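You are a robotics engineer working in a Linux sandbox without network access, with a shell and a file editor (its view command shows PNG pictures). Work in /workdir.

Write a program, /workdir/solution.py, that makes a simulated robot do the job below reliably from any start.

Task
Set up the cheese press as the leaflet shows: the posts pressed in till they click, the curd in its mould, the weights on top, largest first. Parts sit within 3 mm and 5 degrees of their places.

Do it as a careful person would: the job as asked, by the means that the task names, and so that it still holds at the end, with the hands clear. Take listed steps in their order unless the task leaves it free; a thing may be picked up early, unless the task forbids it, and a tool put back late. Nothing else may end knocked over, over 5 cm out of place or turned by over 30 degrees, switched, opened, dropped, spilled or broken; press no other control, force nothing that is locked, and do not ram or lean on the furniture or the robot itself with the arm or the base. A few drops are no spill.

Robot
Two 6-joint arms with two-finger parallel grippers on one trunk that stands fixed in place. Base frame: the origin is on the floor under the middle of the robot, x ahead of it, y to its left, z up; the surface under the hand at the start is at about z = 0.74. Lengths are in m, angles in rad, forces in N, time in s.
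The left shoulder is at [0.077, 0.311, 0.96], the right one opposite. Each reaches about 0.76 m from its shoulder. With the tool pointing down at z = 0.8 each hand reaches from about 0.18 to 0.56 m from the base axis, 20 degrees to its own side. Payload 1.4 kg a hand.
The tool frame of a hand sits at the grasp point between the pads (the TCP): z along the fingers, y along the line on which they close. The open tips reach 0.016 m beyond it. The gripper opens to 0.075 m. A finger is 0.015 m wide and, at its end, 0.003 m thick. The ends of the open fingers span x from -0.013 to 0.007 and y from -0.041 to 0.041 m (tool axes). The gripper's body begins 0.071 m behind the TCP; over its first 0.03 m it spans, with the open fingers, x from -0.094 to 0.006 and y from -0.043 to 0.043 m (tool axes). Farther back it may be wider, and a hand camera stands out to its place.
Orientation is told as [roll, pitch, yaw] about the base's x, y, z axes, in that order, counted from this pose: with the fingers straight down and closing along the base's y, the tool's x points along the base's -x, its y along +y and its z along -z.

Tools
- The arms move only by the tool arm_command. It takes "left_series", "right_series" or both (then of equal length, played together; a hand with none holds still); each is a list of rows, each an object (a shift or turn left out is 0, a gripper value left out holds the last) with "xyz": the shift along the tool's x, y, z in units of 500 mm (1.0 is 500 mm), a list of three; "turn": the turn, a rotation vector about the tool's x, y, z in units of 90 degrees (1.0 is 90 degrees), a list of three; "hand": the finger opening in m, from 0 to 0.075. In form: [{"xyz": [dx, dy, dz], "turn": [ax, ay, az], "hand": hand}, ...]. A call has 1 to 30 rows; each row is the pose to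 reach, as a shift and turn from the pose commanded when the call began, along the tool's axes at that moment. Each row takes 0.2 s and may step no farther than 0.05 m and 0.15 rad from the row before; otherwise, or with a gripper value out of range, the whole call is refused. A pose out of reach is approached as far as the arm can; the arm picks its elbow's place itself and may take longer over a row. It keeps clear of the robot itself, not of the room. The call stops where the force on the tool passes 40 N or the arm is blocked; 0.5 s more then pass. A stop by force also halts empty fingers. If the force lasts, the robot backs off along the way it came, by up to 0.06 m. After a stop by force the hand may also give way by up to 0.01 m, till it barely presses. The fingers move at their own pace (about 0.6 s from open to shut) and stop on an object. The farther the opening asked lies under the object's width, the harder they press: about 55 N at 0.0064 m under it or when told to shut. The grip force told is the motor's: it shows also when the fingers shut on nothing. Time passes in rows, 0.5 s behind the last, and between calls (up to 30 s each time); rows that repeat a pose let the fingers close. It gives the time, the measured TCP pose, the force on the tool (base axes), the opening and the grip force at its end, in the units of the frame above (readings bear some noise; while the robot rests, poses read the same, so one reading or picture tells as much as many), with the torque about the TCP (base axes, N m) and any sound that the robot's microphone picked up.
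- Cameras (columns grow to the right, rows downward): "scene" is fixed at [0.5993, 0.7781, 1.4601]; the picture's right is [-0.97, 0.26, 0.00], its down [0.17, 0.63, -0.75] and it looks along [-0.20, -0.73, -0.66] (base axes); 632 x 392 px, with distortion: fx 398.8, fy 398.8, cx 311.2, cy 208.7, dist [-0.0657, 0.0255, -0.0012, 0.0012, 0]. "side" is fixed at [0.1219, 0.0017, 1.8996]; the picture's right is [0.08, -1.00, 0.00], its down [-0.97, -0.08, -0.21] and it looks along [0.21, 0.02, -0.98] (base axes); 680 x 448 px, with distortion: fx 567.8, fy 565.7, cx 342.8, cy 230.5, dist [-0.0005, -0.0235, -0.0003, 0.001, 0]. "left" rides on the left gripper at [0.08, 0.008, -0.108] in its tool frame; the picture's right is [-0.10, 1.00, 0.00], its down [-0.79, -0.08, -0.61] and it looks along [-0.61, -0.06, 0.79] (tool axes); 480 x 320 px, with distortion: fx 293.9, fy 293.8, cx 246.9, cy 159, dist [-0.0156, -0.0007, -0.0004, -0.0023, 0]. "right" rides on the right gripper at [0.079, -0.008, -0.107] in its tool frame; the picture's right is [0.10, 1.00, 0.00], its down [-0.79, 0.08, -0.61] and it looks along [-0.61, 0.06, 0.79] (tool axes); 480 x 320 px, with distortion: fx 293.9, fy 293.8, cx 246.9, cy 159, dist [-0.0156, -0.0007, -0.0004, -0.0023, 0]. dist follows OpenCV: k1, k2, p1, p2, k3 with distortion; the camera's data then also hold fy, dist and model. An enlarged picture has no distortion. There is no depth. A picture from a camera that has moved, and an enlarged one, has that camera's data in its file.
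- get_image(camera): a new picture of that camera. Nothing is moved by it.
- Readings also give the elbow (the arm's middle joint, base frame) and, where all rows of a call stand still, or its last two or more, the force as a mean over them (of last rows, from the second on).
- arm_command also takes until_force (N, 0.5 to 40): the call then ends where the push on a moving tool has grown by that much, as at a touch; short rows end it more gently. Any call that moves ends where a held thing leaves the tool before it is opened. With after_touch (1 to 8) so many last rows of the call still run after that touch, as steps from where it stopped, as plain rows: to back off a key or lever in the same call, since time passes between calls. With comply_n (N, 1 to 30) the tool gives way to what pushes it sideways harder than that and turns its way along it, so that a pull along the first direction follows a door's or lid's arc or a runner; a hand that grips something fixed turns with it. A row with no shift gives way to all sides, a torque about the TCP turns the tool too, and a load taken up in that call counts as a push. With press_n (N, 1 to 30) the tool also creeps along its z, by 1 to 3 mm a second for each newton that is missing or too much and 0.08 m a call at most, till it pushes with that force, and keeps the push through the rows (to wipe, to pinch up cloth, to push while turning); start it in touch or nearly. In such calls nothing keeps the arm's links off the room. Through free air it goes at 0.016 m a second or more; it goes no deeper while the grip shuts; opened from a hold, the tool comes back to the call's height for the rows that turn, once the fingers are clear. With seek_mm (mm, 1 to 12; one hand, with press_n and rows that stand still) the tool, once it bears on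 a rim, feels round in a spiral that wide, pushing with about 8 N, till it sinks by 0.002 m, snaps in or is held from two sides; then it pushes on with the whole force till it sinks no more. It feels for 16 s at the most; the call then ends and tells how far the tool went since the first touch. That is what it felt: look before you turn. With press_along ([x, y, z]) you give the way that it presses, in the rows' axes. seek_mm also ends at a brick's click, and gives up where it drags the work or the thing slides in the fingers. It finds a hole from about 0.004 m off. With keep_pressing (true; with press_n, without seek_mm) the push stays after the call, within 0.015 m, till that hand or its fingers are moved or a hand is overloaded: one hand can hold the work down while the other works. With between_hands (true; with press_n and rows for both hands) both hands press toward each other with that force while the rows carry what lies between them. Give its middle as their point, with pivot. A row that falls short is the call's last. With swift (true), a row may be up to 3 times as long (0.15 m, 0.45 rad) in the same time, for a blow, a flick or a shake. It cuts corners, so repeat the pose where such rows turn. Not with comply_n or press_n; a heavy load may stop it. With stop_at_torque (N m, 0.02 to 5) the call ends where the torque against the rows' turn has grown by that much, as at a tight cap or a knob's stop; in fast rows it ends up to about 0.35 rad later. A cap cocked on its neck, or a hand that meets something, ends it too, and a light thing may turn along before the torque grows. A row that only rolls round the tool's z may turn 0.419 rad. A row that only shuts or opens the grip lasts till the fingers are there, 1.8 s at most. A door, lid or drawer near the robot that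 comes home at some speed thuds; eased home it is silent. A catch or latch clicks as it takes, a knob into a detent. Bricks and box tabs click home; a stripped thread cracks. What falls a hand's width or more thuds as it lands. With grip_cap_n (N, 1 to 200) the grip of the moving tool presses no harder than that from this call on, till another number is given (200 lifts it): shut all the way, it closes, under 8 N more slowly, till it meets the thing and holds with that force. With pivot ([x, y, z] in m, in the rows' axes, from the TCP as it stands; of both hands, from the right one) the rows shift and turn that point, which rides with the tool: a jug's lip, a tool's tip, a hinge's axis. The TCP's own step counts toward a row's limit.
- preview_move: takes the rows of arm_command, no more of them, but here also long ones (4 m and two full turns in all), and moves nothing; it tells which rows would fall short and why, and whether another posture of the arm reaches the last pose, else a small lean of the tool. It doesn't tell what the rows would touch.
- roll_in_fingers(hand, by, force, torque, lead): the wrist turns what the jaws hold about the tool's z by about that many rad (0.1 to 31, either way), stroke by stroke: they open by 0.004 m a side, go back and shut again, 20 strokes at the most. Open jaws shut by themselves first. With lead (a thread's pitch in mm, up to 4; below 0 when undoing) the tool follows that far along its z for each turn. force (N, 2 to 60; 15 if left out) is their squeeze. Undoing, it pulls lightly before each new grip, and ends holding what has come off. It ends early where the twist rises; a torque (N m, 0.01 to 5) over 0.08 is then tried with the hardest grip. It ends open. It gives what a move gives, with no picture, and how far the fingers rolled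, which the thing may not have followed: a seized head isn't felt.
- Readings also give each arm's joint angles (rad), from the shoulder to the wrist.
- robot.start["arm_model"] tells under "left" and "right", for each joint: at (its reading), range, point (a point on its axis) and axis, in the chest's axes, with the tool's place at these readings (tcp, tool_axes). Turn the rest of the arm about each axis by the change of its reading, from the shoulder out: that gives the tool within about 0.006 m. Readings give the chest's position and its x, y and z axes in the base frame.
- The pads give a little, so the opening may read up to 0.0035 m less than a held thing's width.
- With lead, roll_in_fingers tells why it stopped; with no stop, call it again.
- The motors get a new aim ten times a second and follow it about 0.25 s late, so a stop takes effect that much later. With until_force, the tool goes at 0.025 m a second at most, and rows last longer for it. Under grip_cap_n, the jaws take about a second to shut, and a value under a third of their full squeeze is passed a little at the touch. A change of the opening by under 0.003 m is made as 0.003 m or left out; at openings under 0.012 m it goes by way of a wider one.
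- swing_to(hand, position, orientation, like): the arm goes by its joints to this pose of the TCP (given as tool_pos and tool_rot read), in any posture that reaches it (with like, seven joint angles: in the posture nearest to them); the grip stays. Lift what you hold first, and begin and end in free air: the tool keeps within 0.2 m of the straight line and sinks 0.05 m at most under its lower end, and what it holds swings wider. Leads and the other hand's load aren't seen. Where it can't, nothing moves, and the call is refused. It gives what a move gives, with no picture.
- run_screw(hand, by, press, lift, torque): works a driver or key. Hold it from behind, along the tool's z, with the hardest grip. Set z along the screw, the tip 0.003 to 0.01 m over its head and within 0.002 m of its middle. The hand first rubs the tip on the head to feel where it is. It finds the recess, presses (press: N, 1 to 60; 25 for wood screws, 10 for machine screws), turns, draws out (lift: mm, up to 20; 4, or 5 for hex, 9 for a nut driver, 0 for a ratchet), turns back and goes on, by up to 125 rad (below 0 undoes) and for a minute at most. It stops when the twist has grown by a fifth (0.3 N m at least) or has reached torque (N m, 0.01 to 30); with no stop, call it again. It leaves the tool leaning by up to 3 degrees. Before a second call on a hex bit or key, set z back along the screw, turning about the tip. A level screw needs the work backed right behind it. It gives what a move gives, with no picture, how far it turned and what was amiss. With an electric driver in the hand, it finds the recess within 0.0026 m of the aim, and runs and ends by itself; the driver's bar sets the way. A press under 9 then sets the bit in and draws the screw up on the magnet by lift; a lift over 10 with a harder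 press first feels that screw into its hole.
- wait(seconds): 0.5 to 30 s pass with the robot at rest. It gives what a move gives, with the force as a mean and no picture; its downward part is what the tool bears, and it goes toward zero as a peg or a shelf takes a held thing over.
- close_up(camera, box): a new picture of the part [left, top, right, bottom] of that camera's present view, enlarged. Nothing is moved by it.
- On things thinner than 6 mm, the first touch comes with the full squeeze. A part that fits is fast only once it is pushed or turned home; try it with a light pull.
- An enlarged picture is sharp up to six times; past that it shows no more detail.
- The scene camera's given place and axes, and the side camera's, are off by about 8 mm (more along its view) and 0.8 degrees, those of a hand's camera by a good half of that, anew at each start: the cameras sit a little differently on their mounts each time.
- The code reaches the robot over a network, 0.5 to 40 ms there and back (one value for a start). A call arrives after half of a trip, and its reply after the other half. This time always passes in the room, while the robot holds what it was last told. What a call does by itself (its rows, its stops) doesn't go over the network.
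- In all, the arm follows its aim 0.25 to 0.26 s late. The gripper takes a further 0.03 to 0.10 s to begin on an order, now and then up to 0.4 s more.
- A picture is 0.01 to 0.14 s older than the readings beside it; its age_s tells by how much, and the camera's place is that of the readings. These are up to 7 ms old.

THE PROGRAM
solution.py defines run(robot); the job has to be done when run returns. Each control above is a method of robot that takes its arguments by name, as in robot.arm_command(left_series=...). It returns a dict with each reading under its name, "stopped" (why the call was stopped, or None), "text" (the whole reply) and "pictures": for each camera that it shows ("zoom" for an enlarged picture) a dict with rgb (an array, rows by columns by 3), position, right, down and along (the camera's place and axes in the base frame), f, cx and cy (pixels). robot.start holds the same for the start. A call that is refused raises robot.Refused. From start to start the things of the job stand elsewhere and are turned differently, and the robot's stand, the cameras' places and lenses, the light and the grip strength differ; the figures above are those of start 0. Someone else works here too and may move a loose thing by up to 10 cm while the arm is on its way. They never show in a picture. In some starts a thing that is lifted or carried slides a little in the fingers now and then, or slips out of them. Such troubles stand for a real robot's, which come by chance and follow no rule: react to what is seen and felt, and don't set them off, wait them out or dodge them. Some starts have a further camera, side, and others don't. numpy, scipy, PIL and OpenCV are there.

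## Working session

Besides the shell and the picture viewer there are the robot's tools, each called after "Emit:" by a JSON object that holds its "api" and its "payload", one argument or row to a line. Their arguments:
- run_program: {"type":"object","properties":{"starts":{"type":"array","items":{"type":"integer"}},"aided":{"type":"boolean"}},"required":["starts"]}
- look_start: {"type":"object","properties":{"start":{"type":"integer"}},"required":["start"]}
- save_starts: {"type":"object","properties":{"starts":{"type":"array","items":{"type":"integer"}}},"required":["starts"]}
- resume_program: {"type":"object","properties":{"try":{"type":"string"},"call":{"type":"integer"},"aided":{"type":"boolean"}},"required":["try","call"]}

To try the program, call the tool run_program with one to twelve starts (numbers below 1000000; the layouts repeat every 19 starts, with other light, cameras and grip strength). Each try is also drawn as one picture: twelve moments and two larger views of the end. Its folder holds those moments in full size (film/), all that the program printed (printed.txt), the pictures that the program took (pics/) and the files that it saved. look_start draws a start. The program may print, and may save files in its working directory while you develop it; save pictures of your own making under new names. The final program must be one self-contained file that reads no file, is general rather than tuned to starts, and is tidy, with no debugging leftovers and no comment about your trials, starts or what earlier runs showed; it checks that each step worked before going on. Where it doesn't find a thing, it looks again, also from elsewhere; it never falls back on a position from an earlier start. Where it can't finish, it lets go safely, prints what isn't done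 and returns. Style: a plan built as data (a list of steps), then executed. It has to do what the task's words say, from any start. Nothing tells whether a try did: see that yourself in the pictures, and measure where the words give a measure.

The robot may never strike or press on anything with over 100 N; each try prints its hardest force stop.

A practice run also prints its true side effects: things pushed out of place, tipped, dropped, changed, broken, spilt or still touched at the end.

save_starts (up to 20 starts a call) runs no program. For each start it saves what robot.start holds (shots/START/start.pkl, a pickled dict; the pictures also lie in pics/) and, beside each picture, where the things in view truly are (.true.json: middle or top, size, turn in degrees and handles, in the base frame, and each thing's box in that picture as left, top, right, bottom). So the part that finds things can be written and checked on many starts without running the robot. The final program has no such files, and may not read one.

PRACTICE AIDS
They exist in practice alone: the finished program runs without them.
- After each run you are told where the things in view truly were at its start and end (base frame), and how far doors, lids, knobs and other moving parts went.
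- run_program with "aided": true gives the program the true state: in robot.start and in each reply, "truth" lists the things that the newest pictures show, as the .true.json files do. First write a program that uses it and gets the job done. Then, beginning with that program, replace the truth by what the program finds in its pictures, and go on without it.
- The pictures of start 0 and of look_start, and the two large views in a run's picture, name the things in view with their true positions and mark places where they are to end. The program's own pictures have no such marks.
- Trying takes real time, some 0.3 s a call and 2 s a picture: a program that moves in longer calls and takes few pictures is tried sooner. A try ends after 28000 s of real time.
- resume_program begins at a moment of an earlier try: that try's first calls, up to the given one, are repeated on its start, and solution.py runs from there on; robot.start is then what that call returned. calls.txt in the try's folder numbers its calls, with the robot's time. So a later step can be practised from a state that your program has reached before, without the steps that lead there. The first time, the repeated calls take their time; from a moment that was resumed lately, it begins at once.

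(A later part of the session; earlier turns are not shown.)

```bash
cd /workdir; cat src/j_job.py
```

```text
# ---------------------------------------------------------------- the plan

@dataclass(frozen=True)
class Put:
    """Bring a part to its seat. Heights and places are in millimetres."""
    part: str
    guide: str        # the part that centres it
    seat: tuple       # where its foot ends, in the base's frame
    mouth: float      # how high over the seat its foot is when it meets the guide
    drop: float = 0   # how high over the seat it is let go
    tip: float = 0    # by how many degrees it is then tipped away from the robot, so that it falls straight
    slack: float = 3  # how far off its seat it may seem to be, once it is let go

    def __str__(self):
        return f'put {self.part} in its place'


@dataclass(frozen=True)
class Centre:
    """Set a part right again if a load that fell into it has knocked it aside."""
    put: Put
    load: str
    within: float = 1.3

    def __str__(self):
        return f'centre {self.put.part} with {self.load} in it'


@dataclass(frozen=True)
class Press:
    """Push a part down, ever harder, till it clicks."""
    part: str
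    forces: tuple = (14, 20, 26, 32, 37)

    def __str__(self):
        return f'press {self.part} in till it clicks'


def leaflet_steps(holes):
    mould = Put('the mould', 'the dish', (0, 0, 33), mouth=7)
    steps = [Put('the dish', 'the base', (0, 0, 29), mouth=6),
             mould,
             Put('the curd', 'the mould', (0, 0, 36.5), mouth=53, drop=37, tip=0.5, slack=8),
             Centre(mould, 'the curd'),
             Put('the follower', 'the mould', (0, 0, 73.5), mouth=16, slack=4),
             Put('the pusher', 'the follower', (0, 0, 82.5), mouth=18, slack=4)]
    for post, hole in zip(POSTS, holes):
        steps += [Put(post, 'the base', (*hole, 16.5), mouth=19, slack=6), Press(post)]
    return steps + [Put('the plate', 'the base', (0, 0, 114.5), mouth=40),
                    Put('the large weight', 'the plate', (0, 0, 128.5), mouth=86),
                    Put('the middle weight', 'the plate', (0, 0, 154.8), mouth=60),
                    Put('the small weight', 'the plate', (0, 0, 181.1), mouth=34)]


POSTS = ['post 1', 'post 2', 'post 3', 'post 4']
ROUND_PARTS = [{DISH: 'the dish'}, {MOULD: 'the mould'}, {CURD: 'the curd'}, {FOLLOWER: 'the follower'},
               {PUSHER: 'the pusher'},
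               {LARGE: 'the large weight', MIDDLE: 'the middle weight', SMALL: 'the small weight'}]

# Stations from which the table is surveyed: radius, bearing, roll, tilt.
SURVEY = [(0.2, 65, -75, -5), (0.24, 40, -40, -5), (0.33, 35, 0, 3), (0.33, 20, 0, 20), (0.33, -10, 0, 20),
          (0.33, -40, 0, 20), (0.33, -35, 0, 3), (0.33, 0, 0, 3), (0.24, -5, 0, -3), (0.25, -50, -30, -5),
          (0.22, -35, 85, -5), (0.2, 10, 80, -5)]
REST = (0.22, 35, 0, 0)

# Views of the base for the calibration: distance, roll, tilt.
CALIBRATION = [(0.30, -70, 15), (0.38, -40, 35), (0.29, -10, 0), (0.36, 20, 25), (0.29, 75, 5), (0.36, 55, 35),
               (0.42, 0, 40), (0.25, 0, 20)]

PARTS_LAYER = Thing(box((170, 1000), (-800, 800), (700, 790)), np.eye(4))
POSTS_LAYER = Thing(box((170, 1000), (-800, 800), (700, 890)), np.eye(4))
SWINGS = np.array([0, -5, 5, -10, 10, -17, 17, -25, 25]) * DEG
TRIES = 9  # for a step; half way through them, a part that is still in hand is put back and taken anew
DIPS = 4   # of a part into its guide's mouth, in one try


# ---------------------------------------------------------------- knowing the table

class Workplace:
    """The two arms and what they know of the table."""

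    def __init__(self, robot):
        self.arms = [Arm(robot, 'left'), Arm(robot, 'right')]
        self.things = {}
        self.fixtures = [FLOOR, PLATFORM]
        self.seated = []    # the parts on the base
        self.middles = {}   # for each arm, the middle of the parts on its side

    @property
    def base(self):
        return self.things['the base']

    @property
    def obstacles(self):
        return self.fixtures + list(self.things.values())

    @property
    def scenery(self):
        return [PLATFORM] + list(self.things.values())

    def other(self, arm):
        return self.arms[arm is self.arms[0]]

    def nearer(self, place):
        return min(self.arms, key=lambda arm: norm(place - arm.axis))

    def note(self, *args):
        pass

    @contextmanager
    def keeping_high(self):
        """Stay above anything that may stand on the table."""
        self.fixtures.append(POSTS_LAYER)
        try:
            yield
        finally:
            self.fixtures.remove(POSTS_LAYER)

    def go(self, arm, *goals):
        """Go to the first of the goals that there is a free way to."""
        arm.relax()
        for goal in goals:
            route = path_to(arm, goal, self.obstacles + [PARTS_LAYER], self.other(arm))
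            with suppress(NoWay):
                if route:
                    arm.move(*route)
                    if arm.strained(30 * MM):
                        raise Stopped(f'the {arm.side} arm has met something')
                    return
        raise NoWay(f'the {arm.side} arm finds no free way')

    def rest(self, arm):
        if norm(arm.miss(arm.station(*REST)) * LEVERS) > 0.02:
            self.go(arm, arm.station(*REST))

    def regard(self, arm, target, distance, heading, tilt, part=None):
        """Bring a camera to where it sees a target, or all of a part, about as asked; tell whether it could."""
        tools = vantages(arm, target, distance, heading, tilt, self.obstacles + [PARTS_LAYER], self.other(arm))[:300]
        points = apply(part.pose, part.shape.skin) if part else target[None]
        blocks = [thing for thing in self.scenery if thing is not part] if part else [PLATFORM]
        shown = in_view(arm, tools, points, blocks)
        with suppress(NoWay):
            self.go(arm, *tools[shown >= max([0.2, *shown]) - 0.15][:20:5])
            return True
        return False

    def survey(self, arm, shift):
        views = []
        self.rest(self.other(arm))
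        for radius, bearing, roll, tilt in SURVEY:
            tool = arm.station(radius, bearing + shift, roll, tilt)
            if arm.leeway(tool) > 0.02 and hand_room(tool[None], OPEN, self.obstacles)[0] > 0.025:
                with suppress(NoWay):
                    self.go(arm, tool)
                    views.append(arm.look())
        self.rest(arm)
        return views

    def learn(self):
        """Survey the table, calibrate the arms on the base, and find the parts."""
        for arm in self.arms:
            arm.move(arm.station(*REST))
        seen, sightings, base = [], [], None

        def sight(arm, view):
            nonlocal base
            seen.append((arm, arm.locate(view)))
            if base is None or len(outline(Thing(BASE, base), view, [PLATFORM])[0]) > 60:
                sighting = sight_base(arm, view, base)
                if sighting:
                    sightings.append(sighting)
                    base = calibrate(self.arms, sightings)

        for shift in (0, 12, -8):
            for arm in self.arms:
                for view in self.survey(arm, shift):
                    sight(arm, view)
            if base is not None:
                break
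        else:
            raise NotFound('the base is not to be found')
        surveyed = list(seen)
        with self.keeping_high():
            for arm in self.arms:
                for distance, roll, tilt in CALIBRATION:
                    target = apply(base, Z * BASE.height)
                    if self.regard(arm, target, distance, arm.bearing(target) + arm.outward * roll * DEG, tilt * DEG):
                        sight(arm, arm.look())
                self.rest(arm)
                sightings += filter(None, [sight_fingers(arm, [view for whose, view in seen if whose is arm])])
        self.things['the base'] = Thing(BASE, calibrate(self.arms, sightings))
        self.take_stock([arm.locate(view) for arm, view in surveyed])
        if 'the rack' not in self.things:
            self.search('the rack')
        for name in ['the plate'] + [name for names in ROUND_PARTS for name in names.values()]:
            if name not in self.things:
                with suppress(NotFound):
                    self.search(name)
        self.fixtures.append(leaflet_behind(max(self.base.place[0], self.things['the rack'].place[0])))
        self.middles = {arm: np.mean([thing.place for thing in self.things.values()
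                                      if self.nearer(thing.place) is arm and thing is not self.base], axis=0)
                        for arm in self.arms}

    def take_stock(self, views):
        """Look in the views for the parts whose places are not known."""
        def enter(name, thing):
            if thing:
                self.things[name] = thing

        if 'the rack' not in self.things:
            for name, thing in zip(['the rack'] + POSTS, find_rack(views, self.scenery) or ()):
                enter(name, thing)
        if 'the plate' not in self.things:
            enter('the plate', find_plate(views, self.scenery))
        for attitude, names in itertools.product((standing, lying), ROUND_PARTS):
            shapes = [shape for shape, name in names.items() if name not in self.things]
            for shape, thing in find_round(shapes, views, self.scenery, attitude).items():
                enter(names[shape], thing)
        for name in POSTS:
            if name not in self.things and 'the rack' in self.things:
                holes = [self.things['the rack'].pose @ pose(np.r_[hole, 0] * MM) for hole in RACK_HOLES]
                enter(name, find_post(holes, views, self.scenery))

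    def search(self, name):
        """Find a part that is not where it was: first near there, then all over the table."""
        lost = self.things.pop(name, None)
        with self.keeping_high():
            if lost:
                near, views = np.r_[lost.place[:2], BOARD], []
                for arm in (self.nearer(near), self.other(self.nearer(near))):
                    self.rest(self.other(arm))
                    for roll in (-50, 0, 50):
                        if self.regard(arm, near, 0.36, arm.bearing(near) + roll * DEG, 5 * DEG):
                            views.append(arm.look())
                    self.take_stock(views)
                    self.note('searched', name, views)
                    if name in self.things:
                        return
            for shift in (12, -8):
                self.take_stock([view for arm in self.arms for view in self.survey(arm, shift)])
                if name in self.things:
                    return
        raise NotFound(f'{name} is not to be found')

    def spot(self, part, views, reach):
        """Measure a part anew near where it was; tell whether it is there."""
        others = [thing for thing in self.scenery if thing is not part]
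        starts = [pose(slide(part, views[0], others, 2 * reach)) @ part.pose, part.pose]
        shift, angle = 5, 7
        if part.shape in COLOURS:
            starts += leanings(starts[0], part.shape, 15 * DEG)
        elif part.shape is POST:
            starts, shift, angle = [pose([*T[:2, 3], part.place[2]]) for T in starts], (5, 5, 0.5), 0.05
        quality, found = fit_from(starts, part.shape, views, others, shift, angle, reach)
        self.note('spot', quality, part, found or part)
        if quality < telling(part.shape):
            return False
        if part.shape in COLOURS and lean(found.pose) < 4 * DEG:
            found.pose = leanings(found.pose, part.shape, 0)[0]
        if part.shape is not PLATE:
            found.pose = pose(found.place, swing(part.pose[:3, 2], found.pose[:3, 2]) @ part.pose[:3, :3])
        part.pose = found.pose
        return True

    def check_base(self, arm):
        """Follow the base, and what is on it, if it has been pushed aside."""
        press, top = [self.base] + self.seated, apply(self.base.pose, Z * BASE.height)
        arm.drift = np.eye(4)
        if not self.regard(arm, top, 0.34, arm.bearing(top), 25 * DEG):
            return
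        motion = base_motion(press, arm.look(), [thing for thing in self.scenery if thing not in press])
        self.note('base', gap(motion @ self.base.pose, self.base.pose) * 1e3)
        if norm(gap(motion @ self.base.pose, self.base.pose) * LEVERS) > 4 * MM:
            self.other(arm).drift = np.eye(4)
            for thing in press:
                thing.pose = motion @ thing.pose


# ---------------------------------------------------------------- the work

class Worker(Workplace):
    """Carries out the steps."""

    def __init__(self, robot):
        super().__init__(robot)
        self.tries = 0       # how often the present step has gone wrong
        self.origin = None   # where the part in hand was taken from

    @property
    def holder(self):
        return next((arm for arm in self.arms if arm.held), None)

    @property
    def clicked(self):
        return any(word in arm.sounds for arm in self.arms for word in ('snap', 'click'))

    def do(self, step):
        """Carry out a step, and try again where it goes wrong."""
        action = {Put: self.put, Centre: self.centre, Press: self.press}[type(step)]
        for self.tries in range(TRIES):
            try:
                if self.tries:
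                    self.back_off()
                    self.check_base(self.other(self.holder) if self.holder else self.nearer(self.base.place))
                return action(step)
            except NotFound:
                raise
            except Trouble as trouble:
                print(f'Trying to {step}: {trouble}.')
                self.note('trouble', str(trouble))
        raise Trouble(f'{TRIES} tries have failed')

    def back_off(self):
        """Raise the hands that are low, with what they hold, and take them to their rests."""
        for arm in self.arms:
            if not arm.held and arm.opening < OPEN - 0.005:
                arm.set_fingers(arm.opening + 0.012)
            if load_room(arm, arm.tool[None], self.obstacles)[0] < 0.03:
                with suppress(NoWay):
                    arm.move(above(arm, arm.tool, arm.tool[2, 3] + 0.06), pace=0.5)
        for arm in sorted(self.arms, key=lambda arm: bool(arm.held)) * 2:
            with suppress(NoWay):
                self.rest(arm)

    def finish(self):
        """Put back what is held, and take the hands away."""
        for _ in range(3):
            with suppress(Trouble):
                self.back_off()
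                if not self.holder:
                    return
                self.set_down(self.holder, self.origin)

    def seat(self, step):
        return self.base.pose @ pose(np.array(step.seat) * MM)

    def site(self, step):
        return Site(raised(self.seat(step), step.drop * MM), (step.mouth - step.drop + 20) * MM,
                    [self.base] + self.seated, step.part == 'the plate')

    def put(self, step):
        if self.holder and self.tries == TRIES // 2:
< truncated lines 343-375 >
...       break
            place = self.open_place(arm, part)
            self.note('staged', place.pose[:3, 3] * 1e3)
            self.grasp(plan_grasp(arm, part, place, self.obstacles), part, view)
            self.lift(arm)
            self.set_down(arm, place.pose @ plan_spin(arm, place, self.obstacles))
        self.grasp(grasp, part, view)
        self.lift(arm)

    def open_place(self, arm, part):
        """A site on the table, amid where the parts were laid out, with room round it. A fallen part that cannot be
        set upright at once is laid there with its top toward the arm."""
        steps = np.arange(-0.12, 0.13, 0.02)
        places = np.array([(*(self.middles[arm][:2] + step), BOARD + MM) for step in itertools.product(steps, steps)])
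        room = clearance(places[:, None] + 0.02 * Z, part.shape.size, [t for t in self.scenery if t is not part])
        cost = norm(places - self.middles[arm]) + 6 * np.maximum(0.03 - room, 0)
        cost += 2 * np.maximum(0.28 - norm(places[:, :2] - arm.axis[:2]), 0)
        place = places[cost.argmin()]
        site = Site(pose(place), 0.05, [FLOOR])
        if part.fallen and plan_grasp(arm, part, site, self.obstacles).score < 0.3:
            site.pose = pose(place + Z * part.shape.radius, swing(Z, unit((arm.axis - place) * [1, 1, 0])))
        return site

    def look_over(self, name, site):
        """Look at a part from above with the arm that suits it best; give that arm's grasp and its view."""
        for _ in range(3):
            part = self.things.get(name)
            if part:
                grasp = plan_grasp(self.nearer(part.place), part, site, self.obstacles)
                if grasp.score < 0.15:
                    farther = plan_grasp(self.other(grasp.arm), part, site, self.obstacles)
                    grasp = farther if farther.score > 0.3 else grasp
                arm, tool = grasp.arm, part.pose @ grasp.tool
                self.rest(self.other(arm))
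                arm.drift = np.eye(4)
                heading = np.arctan2(-tool[0, 1], tool[1, 1])
                if self.regard(arm, part.middle, 0.24 + part.shape.size, heading, 10 * DEG, part):
                    view = arm.look(apply(part.pose, part.shape.skin * 1.5))
                    if self.spot(part, [view], 6 * MM):
                        return plan_grasp(arm, part, site, self.obstacles), view
            self.search(name)
        raise Trouble('it is not seen well enough')

    def grasp(self, grasp, part, *views):
        """Come down on a part, looking at it on the way, and shut the fingers on it."""
        arm, hold = grasp.arm, HOLDS[part.shape]
        self.note('grasp', grasp)
        if grasp.score < 0:
            raise Trouble('there is no way to take it')
        arm.set_fingers(hold.opening * MM)
        self.go(arm, raised(part.pose @ grasp.tool, 0.055))
        for heights in ((0.025, 0), (0,)):
            if not self.spot(part, [arm.look(apply(part.pose, part.shape.skin * 1.2)), *views], 3 * MM):
                raise Trouble('it is not where it was')
            for height in heights:
                goal = raised(part.pose @ grasp.tool, height)
                if norm(arm.miss(goal)[:3]) > 1.5 * MM:
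                    arm.settle(goal, 1.5 * MM, 1.5 * MM + 0.1 * height, tries=4)
        arm.shut(hold.force)
        self.note('closed', arm)
        if not max(hold.width - 5, 1) < arm.opening / MM < hold.width + 3:
            arm.set_fingers(hold.opening * MM)
            raise Trouble('the fingers did not shut on it')
        grip = inv(arm.tool) @ part.pose
        grip = pose(axes=swing(grip[:3, 2], unit(grip[:3, 2] * [1, 0, 1]))) @ grip
        grip[1, 3] = inv(grasp.tool)[1, 3]
        arm.held, arm.grip, self.origin = part, grip, part.pose

    def lift(self, arm):
        """Lift a part, and see how it lies in the fingers."""
        part = arm.held
        for each in self.arms:
            each.sounds = ''
        arm.settle(raised(arm.tool, 0.055), 4 * MM, 5 * MM, tries=3)
        self.check_grip(arm, [arm.look(apply(part.pose, part.shape.skin * 1.2))], arm.hand)

    def check_grip(self, arm, views, hand):
        """Follow a part that has slid or swung in the fingers."""
        part, hold = arm.held, HOLDS[arm.held.shape]
        quality = refit(part, views, self.scenery + [hand] * (len(views) > 1), hand.pose, hold.play, SWINGS)
        self.note('grip', arm, quality, inv(hand.pose) @ part.pose)
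        if arm.opening / MM < max(hold.width - 7, 0.5) or (quality < 0.35 and hold.width < 7):
            arm.lose()
        if quality < 0.35:
            part.pose = arm.tool @ arm.grip
            raise Trouble('it is not seen in the fingers')
        arm.grip = inv(hand.pose) @ part.pose

    def set_down(self, arm, place):
        """Set the part in hand down at a pose on the table."""
        tool = place @ inv(arm.grip)
        self.rest(self.other(arm))
        self.go(arm, raised(tool, 0.05))
        for height in (0.025, 0.007):
            arm.settle(raised(tool, height), 1.5 * MM, 1.5 * MM, tries=4)
        arm.move(tool, pace=0.5, rows=3)
        self.let_go(arm)

    def let_go(self, arm):
        """Open the fingers, and rise from the part."""
        part, arm.held = arm.held, None
        arm.set_fingers(HOLDS[part.shape].release * MM if part else OPEN)
        arm.lead = np.zeros(6)
        arm.move(above(arm, arm.tool, arm.tool[2, 3] + 0.045), pace=0.5)

    # ------------------------------------------------------------ seating it

    def post_watcher(self, arm, part, mouth, tool, eye=None):
        """Bring the idle hand to where it sees a part at its guide's mouth past the working hand, and from another
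        side than an eye does: the working hand's camera, unless one is given."""
        watcher, target = self.other(arm), mouth[:3, 3]
        blocks = [thing for thing in self.scenery + [Thing(arm.hand.shape, tool)] if thing is not part]
        heading = watcher.bearing(target) + (0, 40, -40)[self.tries % 3] * DEG
        tools = vantages(watcher, target, 0.32, heading, 30 * DEG, self.obstacles, arm, tool)[:120]
        first = target - (apply(tool, arm.mount[:3, 3]) if eye is None else eye)
        rays = target - (tools @ watcher.mount)[:, :3, 3]
        across = sum(norm(np.cross(first * kept, rays * kept)) / norm(first * kept) / norm(rays * kept)
                     for kept in (X + Y + Z, X + Y)) / 2
        shown = in_view(watcher, tools, apply(raised(mouth, 5 * MM), part.shape.skin), blocks)
        self.go(watcher, *tools[np.argsort(0.002 * np.arange(len(tools)) - shown - across)[:60:6]])

    def watch(self, arm, part, anchors):
        """Look at a part with both hands. Where the working hand sees too little of the anchors, the idle one
        looks from a second side in its stead."""
        watcher = self.other(arm)
        points = np.vstack([apply(thing.pose, thing.shape.skin) for thing in (part, self.base)])
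        views = [arm.look(points), watcher.look(points)]
        if arm.held and borne_out([self.base] if part.shape is POST else anchors, views[0], self.scenery) < 45:
            with suppress(NoWay):
                self.post_watcher(arm, part, part.pose, arm.tool, views[1].place)
                views.append(watcher.look(points))
                views[0].ignored = anchors
        return views

    def measure(self, arm, step, reach):
        """Correct by sight what is known of the hands, the part and its guide. Give the part's quality."""
        part, guide, hand = self.things[step.part], self.things[step.guide], arm.hand
        anchors = list(dict.fromkeys([self.base, guide] + [thing for thing in self.seated if thing.shape is POST]))
        views, others = self.watch(arm, part, anchors), self.scenery + [hand]
        before = [view.pose for view in views]

        def freedoms():
            return ([Freedom([views[0], hand] + [part] * bool(arm.held), hand.pose, spread(2, 0.4))]
                    + [Freedom([view], view.pose, spread(2, 0.3)) for view in views[1:]]
                    + [loose(guide, 0.7, 0.3)] * (guide is not self.base))

        match = fit(anchors, views, freedoms(), others, 5 * MM if views[0].ignored else reach)
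        found, sought = sum(match.count(thing) for thing in anchors)
        if found < 0.5 * sought - 5:
            raise Trouble('the press is not where it was')
        if views[0].ignored:
            self.check_grip(arm, views[:1], hand)
            fit([part], views[1:], freedoms()[:1], others, 5 * MM)
        if arm.held:
            self.check_grip(arm, views, hand)
        else:
            fit([part], views, [loose(part, 2, 3)], others, 4 * MM)
        own = Freedom([part], hand.pose, HOLDS[part.shape].play) if arm.held else loose(part, 2, 3)
        match = fit([part] + anchors, views, freedoms() + [own], others, 2 * MM)
        self.note('measure', arm, step, match, [part] + anchors, views, hand)
        for each, i in ((arm, 0), (self.other(arm), -1)):
            each.drift = views[i].pose @ inv(before[i]) @ each.drift
        if arm.held:
            arm.grip = inv(hand.pose) @ part.pose
        return match.quality(part)

    def line_up(self, arm, step, place, askew=1.3 * DEG):
        """Bring the part in hand to a pose, by the readings and by sight."""
        for _ in range(4):
            arm.settle(place() @ inv(arm.grip), 0.7 * MM, 1.5 * MM, tries=7, askew=askew)
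            self.measure(arm, step, 2 * MM)
            left = inv(place()) @ arm.held.pose
            if norm(left[:2, 3]) < MM and lean(left) < 1.15 * askew:
                break

    def bring(self, arm, step):
        """Carry the part over its seat, line it up with its guide, lower it, and centre it on the base."""
        part, guide = arm.held, self.things[step.guide]
        spin = plan_spin(arm, self.site(step), self.obstacles)

        def place(height):
            aside = (guide.place - self.base.place) * [1, 1, 0] * (height > step.drop + 3)
            return pose(aside + Z * height * MM) @ self.seat(step) @ spin

        self.rest(self.other(arm))
        self.go(arm, place(step.mouth + 22) @ inv(arm.grip))
        self.post_watcher(arm, part, place(step.mouth), place(step.mouth) @ inv(arm.grip))
        self.measure(arm, step, 5 * MM)
        heights = np.linspace(step.mouth - 1, step.drop + 2.5, 2 + int((step.mouth - step.drop - 3.5) / 7))
        for _ in range(DIPS):
            self.line_up(arm, step, lambda: place(step.mouth + 3.5))
            if arm.descend([place(height) @ inv(arm.grip) for height in heights]):
                break
            self.note('caught', (part.place - self.seat(step)[:3, 3]) * 1e3, np.array(arm.reply[arm.side + '_force']))
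        else:
            raise Trouble('it is caught on the way down')
        if step.drop:
            tipped = np.r_[0, 0, 0, step.tip * DEG * Y]
            self.line_up(arm, step, lambda: nudged(place(step.drop), tipped), askew=0.35 * DEG)
        else:
            if part.shape is not POST:
                self.line_up(arm, step, lambda: place(2.5))
            arm.settle(place(0) @ inv(arm.grip), 2 * MM, 1.2 * MM, tries=3)
            self.note('down', arm, step)
            self.measure(arm, step, 2 * MM)
        if part.place[2] > place(step.drop + np.clip(0.4 * (step.mouth - step.drop), 3.5, 6))[2, 3]:
            arm.lead = np.zeros(6)
            raise Trouble('it does not go into its place')

    def inspect(self, arm, step):
        """Tell whether a part sits in its place."""
        part, seat = self.things[step.part], self.seat(step)
        part.pose = raised(part.pose, seat[2, 3] - part.place[2])
        quality = self.measure(arm, step, 2.5 * MM)
        offset = (part.place - seat[:3, 3]) / MM
        if quality < 0.45 or max(norm(offset[:2]), abs(offset[2]), 0.6 * lean(part.pose) / DEG) > step.slack:
            return False
        place = seat[:2, 3] if part.shape is POST else part.place[:2]
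        part.pose = pose([*place, seat[2, 3]], swing(part.pose[:3, 2], Z) @ part.pose[:3, :3])
        self.seated += [part] * (part not in self.seated)
        return True

    def centre(self, step):
        """Shift a seated part so that it and its load share what they are off the middle."""
        put, part, load = step.put, self.things[step.put.part], self.things[step.load]
        middle = self.seat(put)[:3, 3] + np.clip(0.3 * (part.place - load.place), -0.7 * MM, 0.7 * MM) * [1, 1, 0]
        if self.is_there(put) if self.tries else norm(part.place - middle) < step.within * MM:
            return
        grasp = max((plan_grasp(arm, part, self.site(put), self.obstacles) for arm in self.arms),
                    key=lambda grasp: grasp.score)
        arm, goal = grasp.arm, pose(middle, part.pose[:3, :3])
        self.rest(self.other(arm))
        self.grasp(grasp, part)
        try:
            self.post_watcher(arm, part, goal, arm.tool)
            self.measure(arm, put, 4 * MM)
            self.line_up(arm, put, lambda: raised(goal, 2.5 * MM))
            arm.settle(goal @ inv(arm.grip), 2 * MM, 1.2 * MM, tries=3)
        finally:
            self.let_go(arm)
        if not self.inspect(arm, put):
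            raise Trouble('it does not sit as it should')

    # ------------------------------------------------------------ pressing it home

    def press(self, step):
        """Take hold of a part anew, and push till it clicks. The arms take turns if it does not."""
        if self.clicked:
            return
        part, shove = self.things[step.part], Shove(step.forces[2], [self.base] + self.seated)
        near, far = (plan_grasp(arm, part, shove, self.obstacles)
                     for arm in (self.nearer(part.place), self.other(self.nearer(part.place))))
        grasp = far if far.score > (0.15 if self.tries % 2 else near.score + 0.3) else near
        arm, stand = grasp.arm, part.pose
        self.rest(self.other(arm))
        self.grasp(grasp, part)
        try:
            for force in step.forces:
                with suppress(Stopped, NoWay):
                    arm.push(force)
                self.note('pushed', force, (part.place - stand[:3, 3]) * 1e3)
                if self.clicked or part.place[2] < stand[2, 3] - 0.02:
                    break
        finally:
            part.pose = stand
            self.let_go(arm)
        if not self.clicked:
            raise Trouble('it did not click')


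def run(robot):
    worker, steps = Worker(robot), leaflet_steps(HOLES)
    try:
        worker.learn()
        worker.note('learnt')
        left_shoulder = apply(inv(worker.base.pose), worker.arms[0].axis)[:2] / MM
        steps = leaflet_steps(sorted(HOLES, key=lambda hole: -norm(hole - left_shoulder)))
        while steps:
            worker.note('step', steps[0])
            worker.do(steps[0])
            steps.pop(0)
    except (Trouble, robot.Refused) as trouble:
        print(f'Stopped: {trouble}. Not done:', '; '.join(map(str, steps)))
    worker.finish()
```

```bash
cd /workdir; sed -n 338,380p src/j_job.py; cat src/f_arm.py
```

```text
        return Site(raised(self.seat(step), step.drop * MM), (step.mouth - step.drop + 20) * MM,
                    [self.base] + self.seated, step.part == 'the plate')

    def put(self, step):
        if self.holder and self.tries == TRIES // 2:
            self.set_down(self.holder, self.origin)
        if not self.holder:
            if self.is_there(step):
                return
            self.take(step.part, self.site(step))
        arm = self.holder
        self.bring(arm, step)
        self.let_go(arm)
        if not self.inspect(arm, step):
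            raise Trouble('it does not sit as it should')

    def is_there(self, step):
        """Where a part was let go or lost over its seat, look again whether it sits there."""
        part, seat = self.things.get(step.part), self.seat(step)
        if not part or norm(part.place[:2] - seat[:2, 3]) > 0.015:
            return False
        part.pose, arm = pose(seat[:3, 3], seat[:3, :3]), self.nearer(part.place)
        self.rest(self.other(arm))
        if not self.regard(arm, part.middle, 0.26, arm.bearing(part.place), 20 * DEG):
            return False
        self.post_watcher(arm, part, part.pose, arm.tool)
        return self.inspect(arm, step)

    # ------------------------------------------------------------ taking a part

    def take(self, name, site):
        """Pick a part up so that it can go to a site; where it lies badly for that, move it to an open place first."""
        for moved in itertools.count():
            grasp, view = self.look_over(name, site)
            arm, part = grasp.arm, self.things[name]
            awkward = grasp.score < 0.15 or (HOLDS[part.shape].uneven and lean(part.pose) > DEG)
            if not awkward or moved >= (2 if part.fallen else 1):
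                break
            place = self.open_place(arm, part)
            self.note('staged', place.pose[:3, 3] * 1e3)
            self.grasp(plan_grasp(arm, part, place, self.obstacles), part, view)
            self.lift(arm)
            self.set_down(arm, place.pose @ plan_spin(arm, place, self.obstacles))
# ---------------------------------------------------------------- an arm

PICTURE = np.array([480, 320])
OPEN = 0.075


class Arm:
    """Poses that go in and out of an arm are true ones: its readings and commands pass through its calibration."""

    def __init__(self, robot, side):
        self.robot, self.side = robot, side
        self.outward = 1 if side == 'left' else -1
        self.axis = np.array(robot.start['chest position']) + [0.06, 0.3 * self.outward, 0]
        self.errors = np.zeros(7)   # of the joints, see sagged
        self.stand = np.eye(4)      # from where the arm is said to stand to where it does
        self.drift = np.eye(4)      # what pictures near the press have added to the calibration
        self.lead = np.zeros(6)     # how far the joints' commands run ahead to make up for friction
        self.held = None            # the thing in the fingers
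        self.grip = None            # its pose in the tool frame
        self.adrift = False         # a stop has changed the commanded pose
        self.sounds = ''
        self.take(robot.start)
        self.aim = self.reading
        self.lens = View(robot.start['pictures'][side])
        self.told_mount = self.mount = inv(self.reading) @ self.lens.pose

    def take(self, reply):
        self.reply = reply
        swivel, shoulder, _, elbow, wrist, yaw, roll = reply[f'{self.side}_joint angles']
        mirror = self.outward
        self.joints = np.array([-mirror * swivel, shoulder, elbow, wrist, mirror * (yaw - np.pi / 2), mirror * roll])
        self.reading = forward(self.axis, self.joints)[0]
        self.opening = reply[f'{self.side}_gripper_width']
        self.sounds += str(reply.get('heard') or '')
        if self.held:
            self.held.pose = self.tool @ self.grip

    @property
    def tool(self):
        return self.tool_at(self.joints)

    @property
    def hand(self):
        return Thing(hand_shape(round(self.opening / MM)), self.tool)

    @property
    def load(self):
        return HOLDS[self.held.shape].weight if self.held else 0

    def strained(self, limit):
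        """Tell whether something keeps the tool by more than this from going sideways or down as commanded."""
        x, y, z = gap(self.aim, forward(self.axis, self.joints - give(self.joints, self.load))[0])[:3]
        return norm([x, y, min(z, 0)]) > limit + 2 * MM * self.load

    def tool_at(self, joints):
        return self.drift @ self.stand @ forward(self.axis, sagged(joints, self.errors))[0]

    def joints_for(self, T):
        return sagged(backward(self.axis, inv(self.drift @ self.stand) @ T), -self.errors)

    def leeway(self, T):
        return leeway(self.joints_for(T))

    def bearing(self, place):
        return np.arctan2(place[..., 1] - self.axis[1], place[..., 0] - self.axis[0])

    def station(self, radius, bearing, roll, tilt, height=0.98):
        """A pose about the shoulder. Bearing and roll are in degrees toward the arm's own side."""
        bearing, roll = self.outward * bearing * DEG, self.outward * roll * DEG
        place = self.axis * [1, 1, 0] + [radius * np.cos(bearing), radius * np.sin(bearing), height]
        return pose(place, pointing(bearing + roll, tilt * DEG))

    def viewpoint(self, target, distance, heading, tilt):
        """The tool's pose that has the target in the part of the picture that is free of the fingers."""
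        ray = self.mount[:3, :3] @ [0, -0.21, 0.978]
        axes = pointing(heading, tilt)
        back = self.mount[:3, 3] + np.multiply.outer(distance, ray)
        return pose(target - (axes @ back[..., None])[..., 0], axes)

    def play(self, rows, **options):
        """Send rows; it is a trouble if they are stopped or fall short."""
        self.take(self.robot.arm_command(**{f'{self.side}_series': rows}, **options))
        stopped = self.reply['stopped']
        if not stopped and not any('out of reach' in key for key in self.reply):
            return
        self.aim, self.lead, self.adrift = self.reading, np.zeros(6), True
        self.relax()
        if not stopped:
            raise NoWay(f'the {self.side} arm fell short')
        if 'left the tool' in stopped:
            self.lose()
        raise Stopped(f'the {self.side} arm was stopped')

    def relax(self):
        """Where it is not known what pose stands commanded, command the very one that the arm is at."""
        place, axes, joints = (list(self.reply[f'{self.side}_{key}'])
                               for key in ('tool_pos', 'tool_rot', 'joint angles'))
        with suppress(self.robot.Refused):
            if self.adrift:
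                reply = self.robot.swing_to(hand=self.side, position=place, orientation=axes, like=joints)
                self.aim, self.adrift = self.reading, False
                self.take(reply)

    def lose(self):
        """Give up what was held as fallen straight down."""
        if self.held:
            self.held.pose[2, 3], self.held = BOARD, None
        raise Trouble(f'it slipped out of the {self.side} hand')

    def follow(self, aims):
        for begin in range(0, len(aims), 30):
            steps = inv(self.aim) @ aims[begin:begin + 30]
            turns = Rotation.from_matrix(steps[:, :3, :3]).as_rotvec()
            self.play([{'xyz': (step[:3, 3] / 0.5).tolist(), 'turn': (turned / (np.pi / 2)).tolist()}
                       for step, turned in zip(steps, turns)])
            self.aim = self.aim @ steps[-1]

    def move(self, *goals, pace=1.0, rows=2):
        """Go through the goals: straight where the tool hardly turns, else by the joints."""
        aims = [self.aim]
        for goal in goals:
            joints = self.joints_for(goal)
            joints = np.clip(joints - give(joints, self.load) + self.lead, *JOINT_RANGE.T)
            start, end = aims[-1], forward(self.axis, joints)[0]
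            probe = self.between(start, end, np.linspace(0, 1, 13))
            hops = np.array([gap(b, a) for a, b in zip(probe, probe[1:])])
            swept = np.abs(np.diff(backward(self.axis, probe), axis=0)).max()
            length = 12 * max(norm(hops[:, :3]).max() / 0.04, norm(hops[:, 3:]).max() / 0.12, swept / 0.14) / pace
            for count in itertools.count(rows):
                speeds = np.minimum(0.3 * np.minimum(np.arange(1, count + 1), np.arange(count, 0, -1)), 1)
                if speeds.sum() >= length:
                    break
            aims.extend(self.between(start, end, np.cumsum(speeds) / speeds.sum()))
        self.follow(np.array(aims[1:]))

    def between(self, start, end, shares):
        change = gap(end, start)
        if norm(change[3:]) < 0.15 and norm(change[:2]) < 0.06:
            steps = np.outer(shares, change)
            return pose(start[:3, 3] + steps[:, :3], turn(steps[:, 3:]) @ start[:3, :3])
        start, end = backward(self.axis, start), backward(self.axis, end)
        return forward(self.axis, start + np.outer(shares, end - start))[0]

    def miss(self, goal):
        """The shift and turn that the foot of what is held, or else the tool, lacks of its goal."""
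        point = pose(self.grip[:3, 3] if self.held else 0 * Z)
        return gap(goal @ point, self.tool @ point)

    def correct(self, goal, miss, spared):
        """Lead the joints so as to make up for most of a miss. A small turn is spared and left to friction."""
        point = pose(self.grip[:3, 3] if self.held else 0 * Z)
        change = 0.8 * np.r_[miss[:3], miss[3:] * max(0, 1 - spared / (norm(miss[3:]) + 1e-9))]
        self.lead = self.lead + self.joints_for(nudged(goal @ point, change) @ inv(point)) - self.joints_for(goal)

    def settle(self, goal, sideways, upward, tries, askew=1.3 * DEG):
        """Go to a goal and correct till the readings are within the tolerances; give the miss that is left."""
        if self.leeway(goal) < -0.01:
            raise NoWay(f'the {self.side} arm does not reach')
        for attempt in itertools.count(1):
            self.move(goal, pace=0.5, rows=3)
            miss = self.miss(goal)
            if self.strained(15 * MM) and norm(miss[:3]) > 5 * MM:
                self.lead = np.zeros(6)
                raise Stopped(f'the {self.side} hand is held back')
            if attempt == tries or (norm(miss[:2]) < sideways and abs(miss[2]) < upward and norm(miss[3:]) < askew):
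                return miss
            self.correct(goal, miss, askew / 3)

    def descend(self, goals):
        """Go down through goals that lie a few millimetres apart; tell whether the hand kept up with them."""
        lead, lags = self.lead, []
        for goal in goals:
            self.move(goal, pace=0.5, rows=3)
            miss = self.miss(goal)
            lags.append(-miss[2])
            if lags[-1] > np.median(lags[-4:-1] or lags) + 6 * MM:
                self.lead = lead
                return False
            self.correct(goal, miss * [1, 1, 0, 1, 1, 1], 0.5 * DEG)
        return True

    def push(self, force):
        """Press straight down with about this force, and ease off. Each soft joint is led by what it will give."""
        joints, lead = backward(self.axis, self.aim), give(self.joints, force)
        rising = np.linspace(0, 1, 3 + min(int(np.abs(lead).sum() / 0.06), 7))[1:]
        shares = np.r_[rising, 1, 1, 1, rising[::-1], 0]
        self.follow(forward(self.axis, np.clip(joints + np.outer(shares, lead), *JOINT_RANGE.T))[0])

    def set_fingers(self, opening, **options):
        with suppress(NoWay):
            self.play([{'hand': float(np.clip(opening, 0, OPEN))}] + [{}] * 3, **options)

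    def shut(self, force):
        """Shut the fingers with a force. A very light grip often comes out wrong, and is then taken anew."""
        self.set_fingers(0, grip_cap_n=force)
        for wider in np.tile((4, 7, 5.5, 6.5), 4) * MM:
            if force > 5 or 0.8 * force < self.reply[f'{self.side}_finger_force'] < 2.2 * force:
                return
            self.set_fingers(self.opening + wider)
            self.set_fingers(0)

    def look(self, points=None):
        """A picture from the hand's camera: all of its view, or enlarged to hold the points."""
        middle, size = PICTURE / 2, 1.0
        if points is not None:
            self.lens.pose = self.tool @ self.mount
            pixels = np.clip(self.lens.project(points), 0, PICTURE)
            size = np.clip(((np.ptp(pixels, axis=0) + 24) / PICTURE).max(), 0.25, 1)
            middle = np.clip((pixels.min(0) + pixels.max(0)) / 2, size * PICTURE / 2, PICTURE - size * PICTURE / 2)
        frame = np.r_[middle - size * PICTURE / 2, middle + size * PICTURE / 2].round().astype(int)
        view = View(self.robot.close_up(camera=self.side, box=frame.tolist())['pictures']['zoom'])
        view.joints, view.hand = self.joints, self.hand.shape
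        return self.locate(view)

    def locate(self, view):
        view.pose, view.mount = self.tool_at(view.joints) @ self.mount, self.mount
        return view
```

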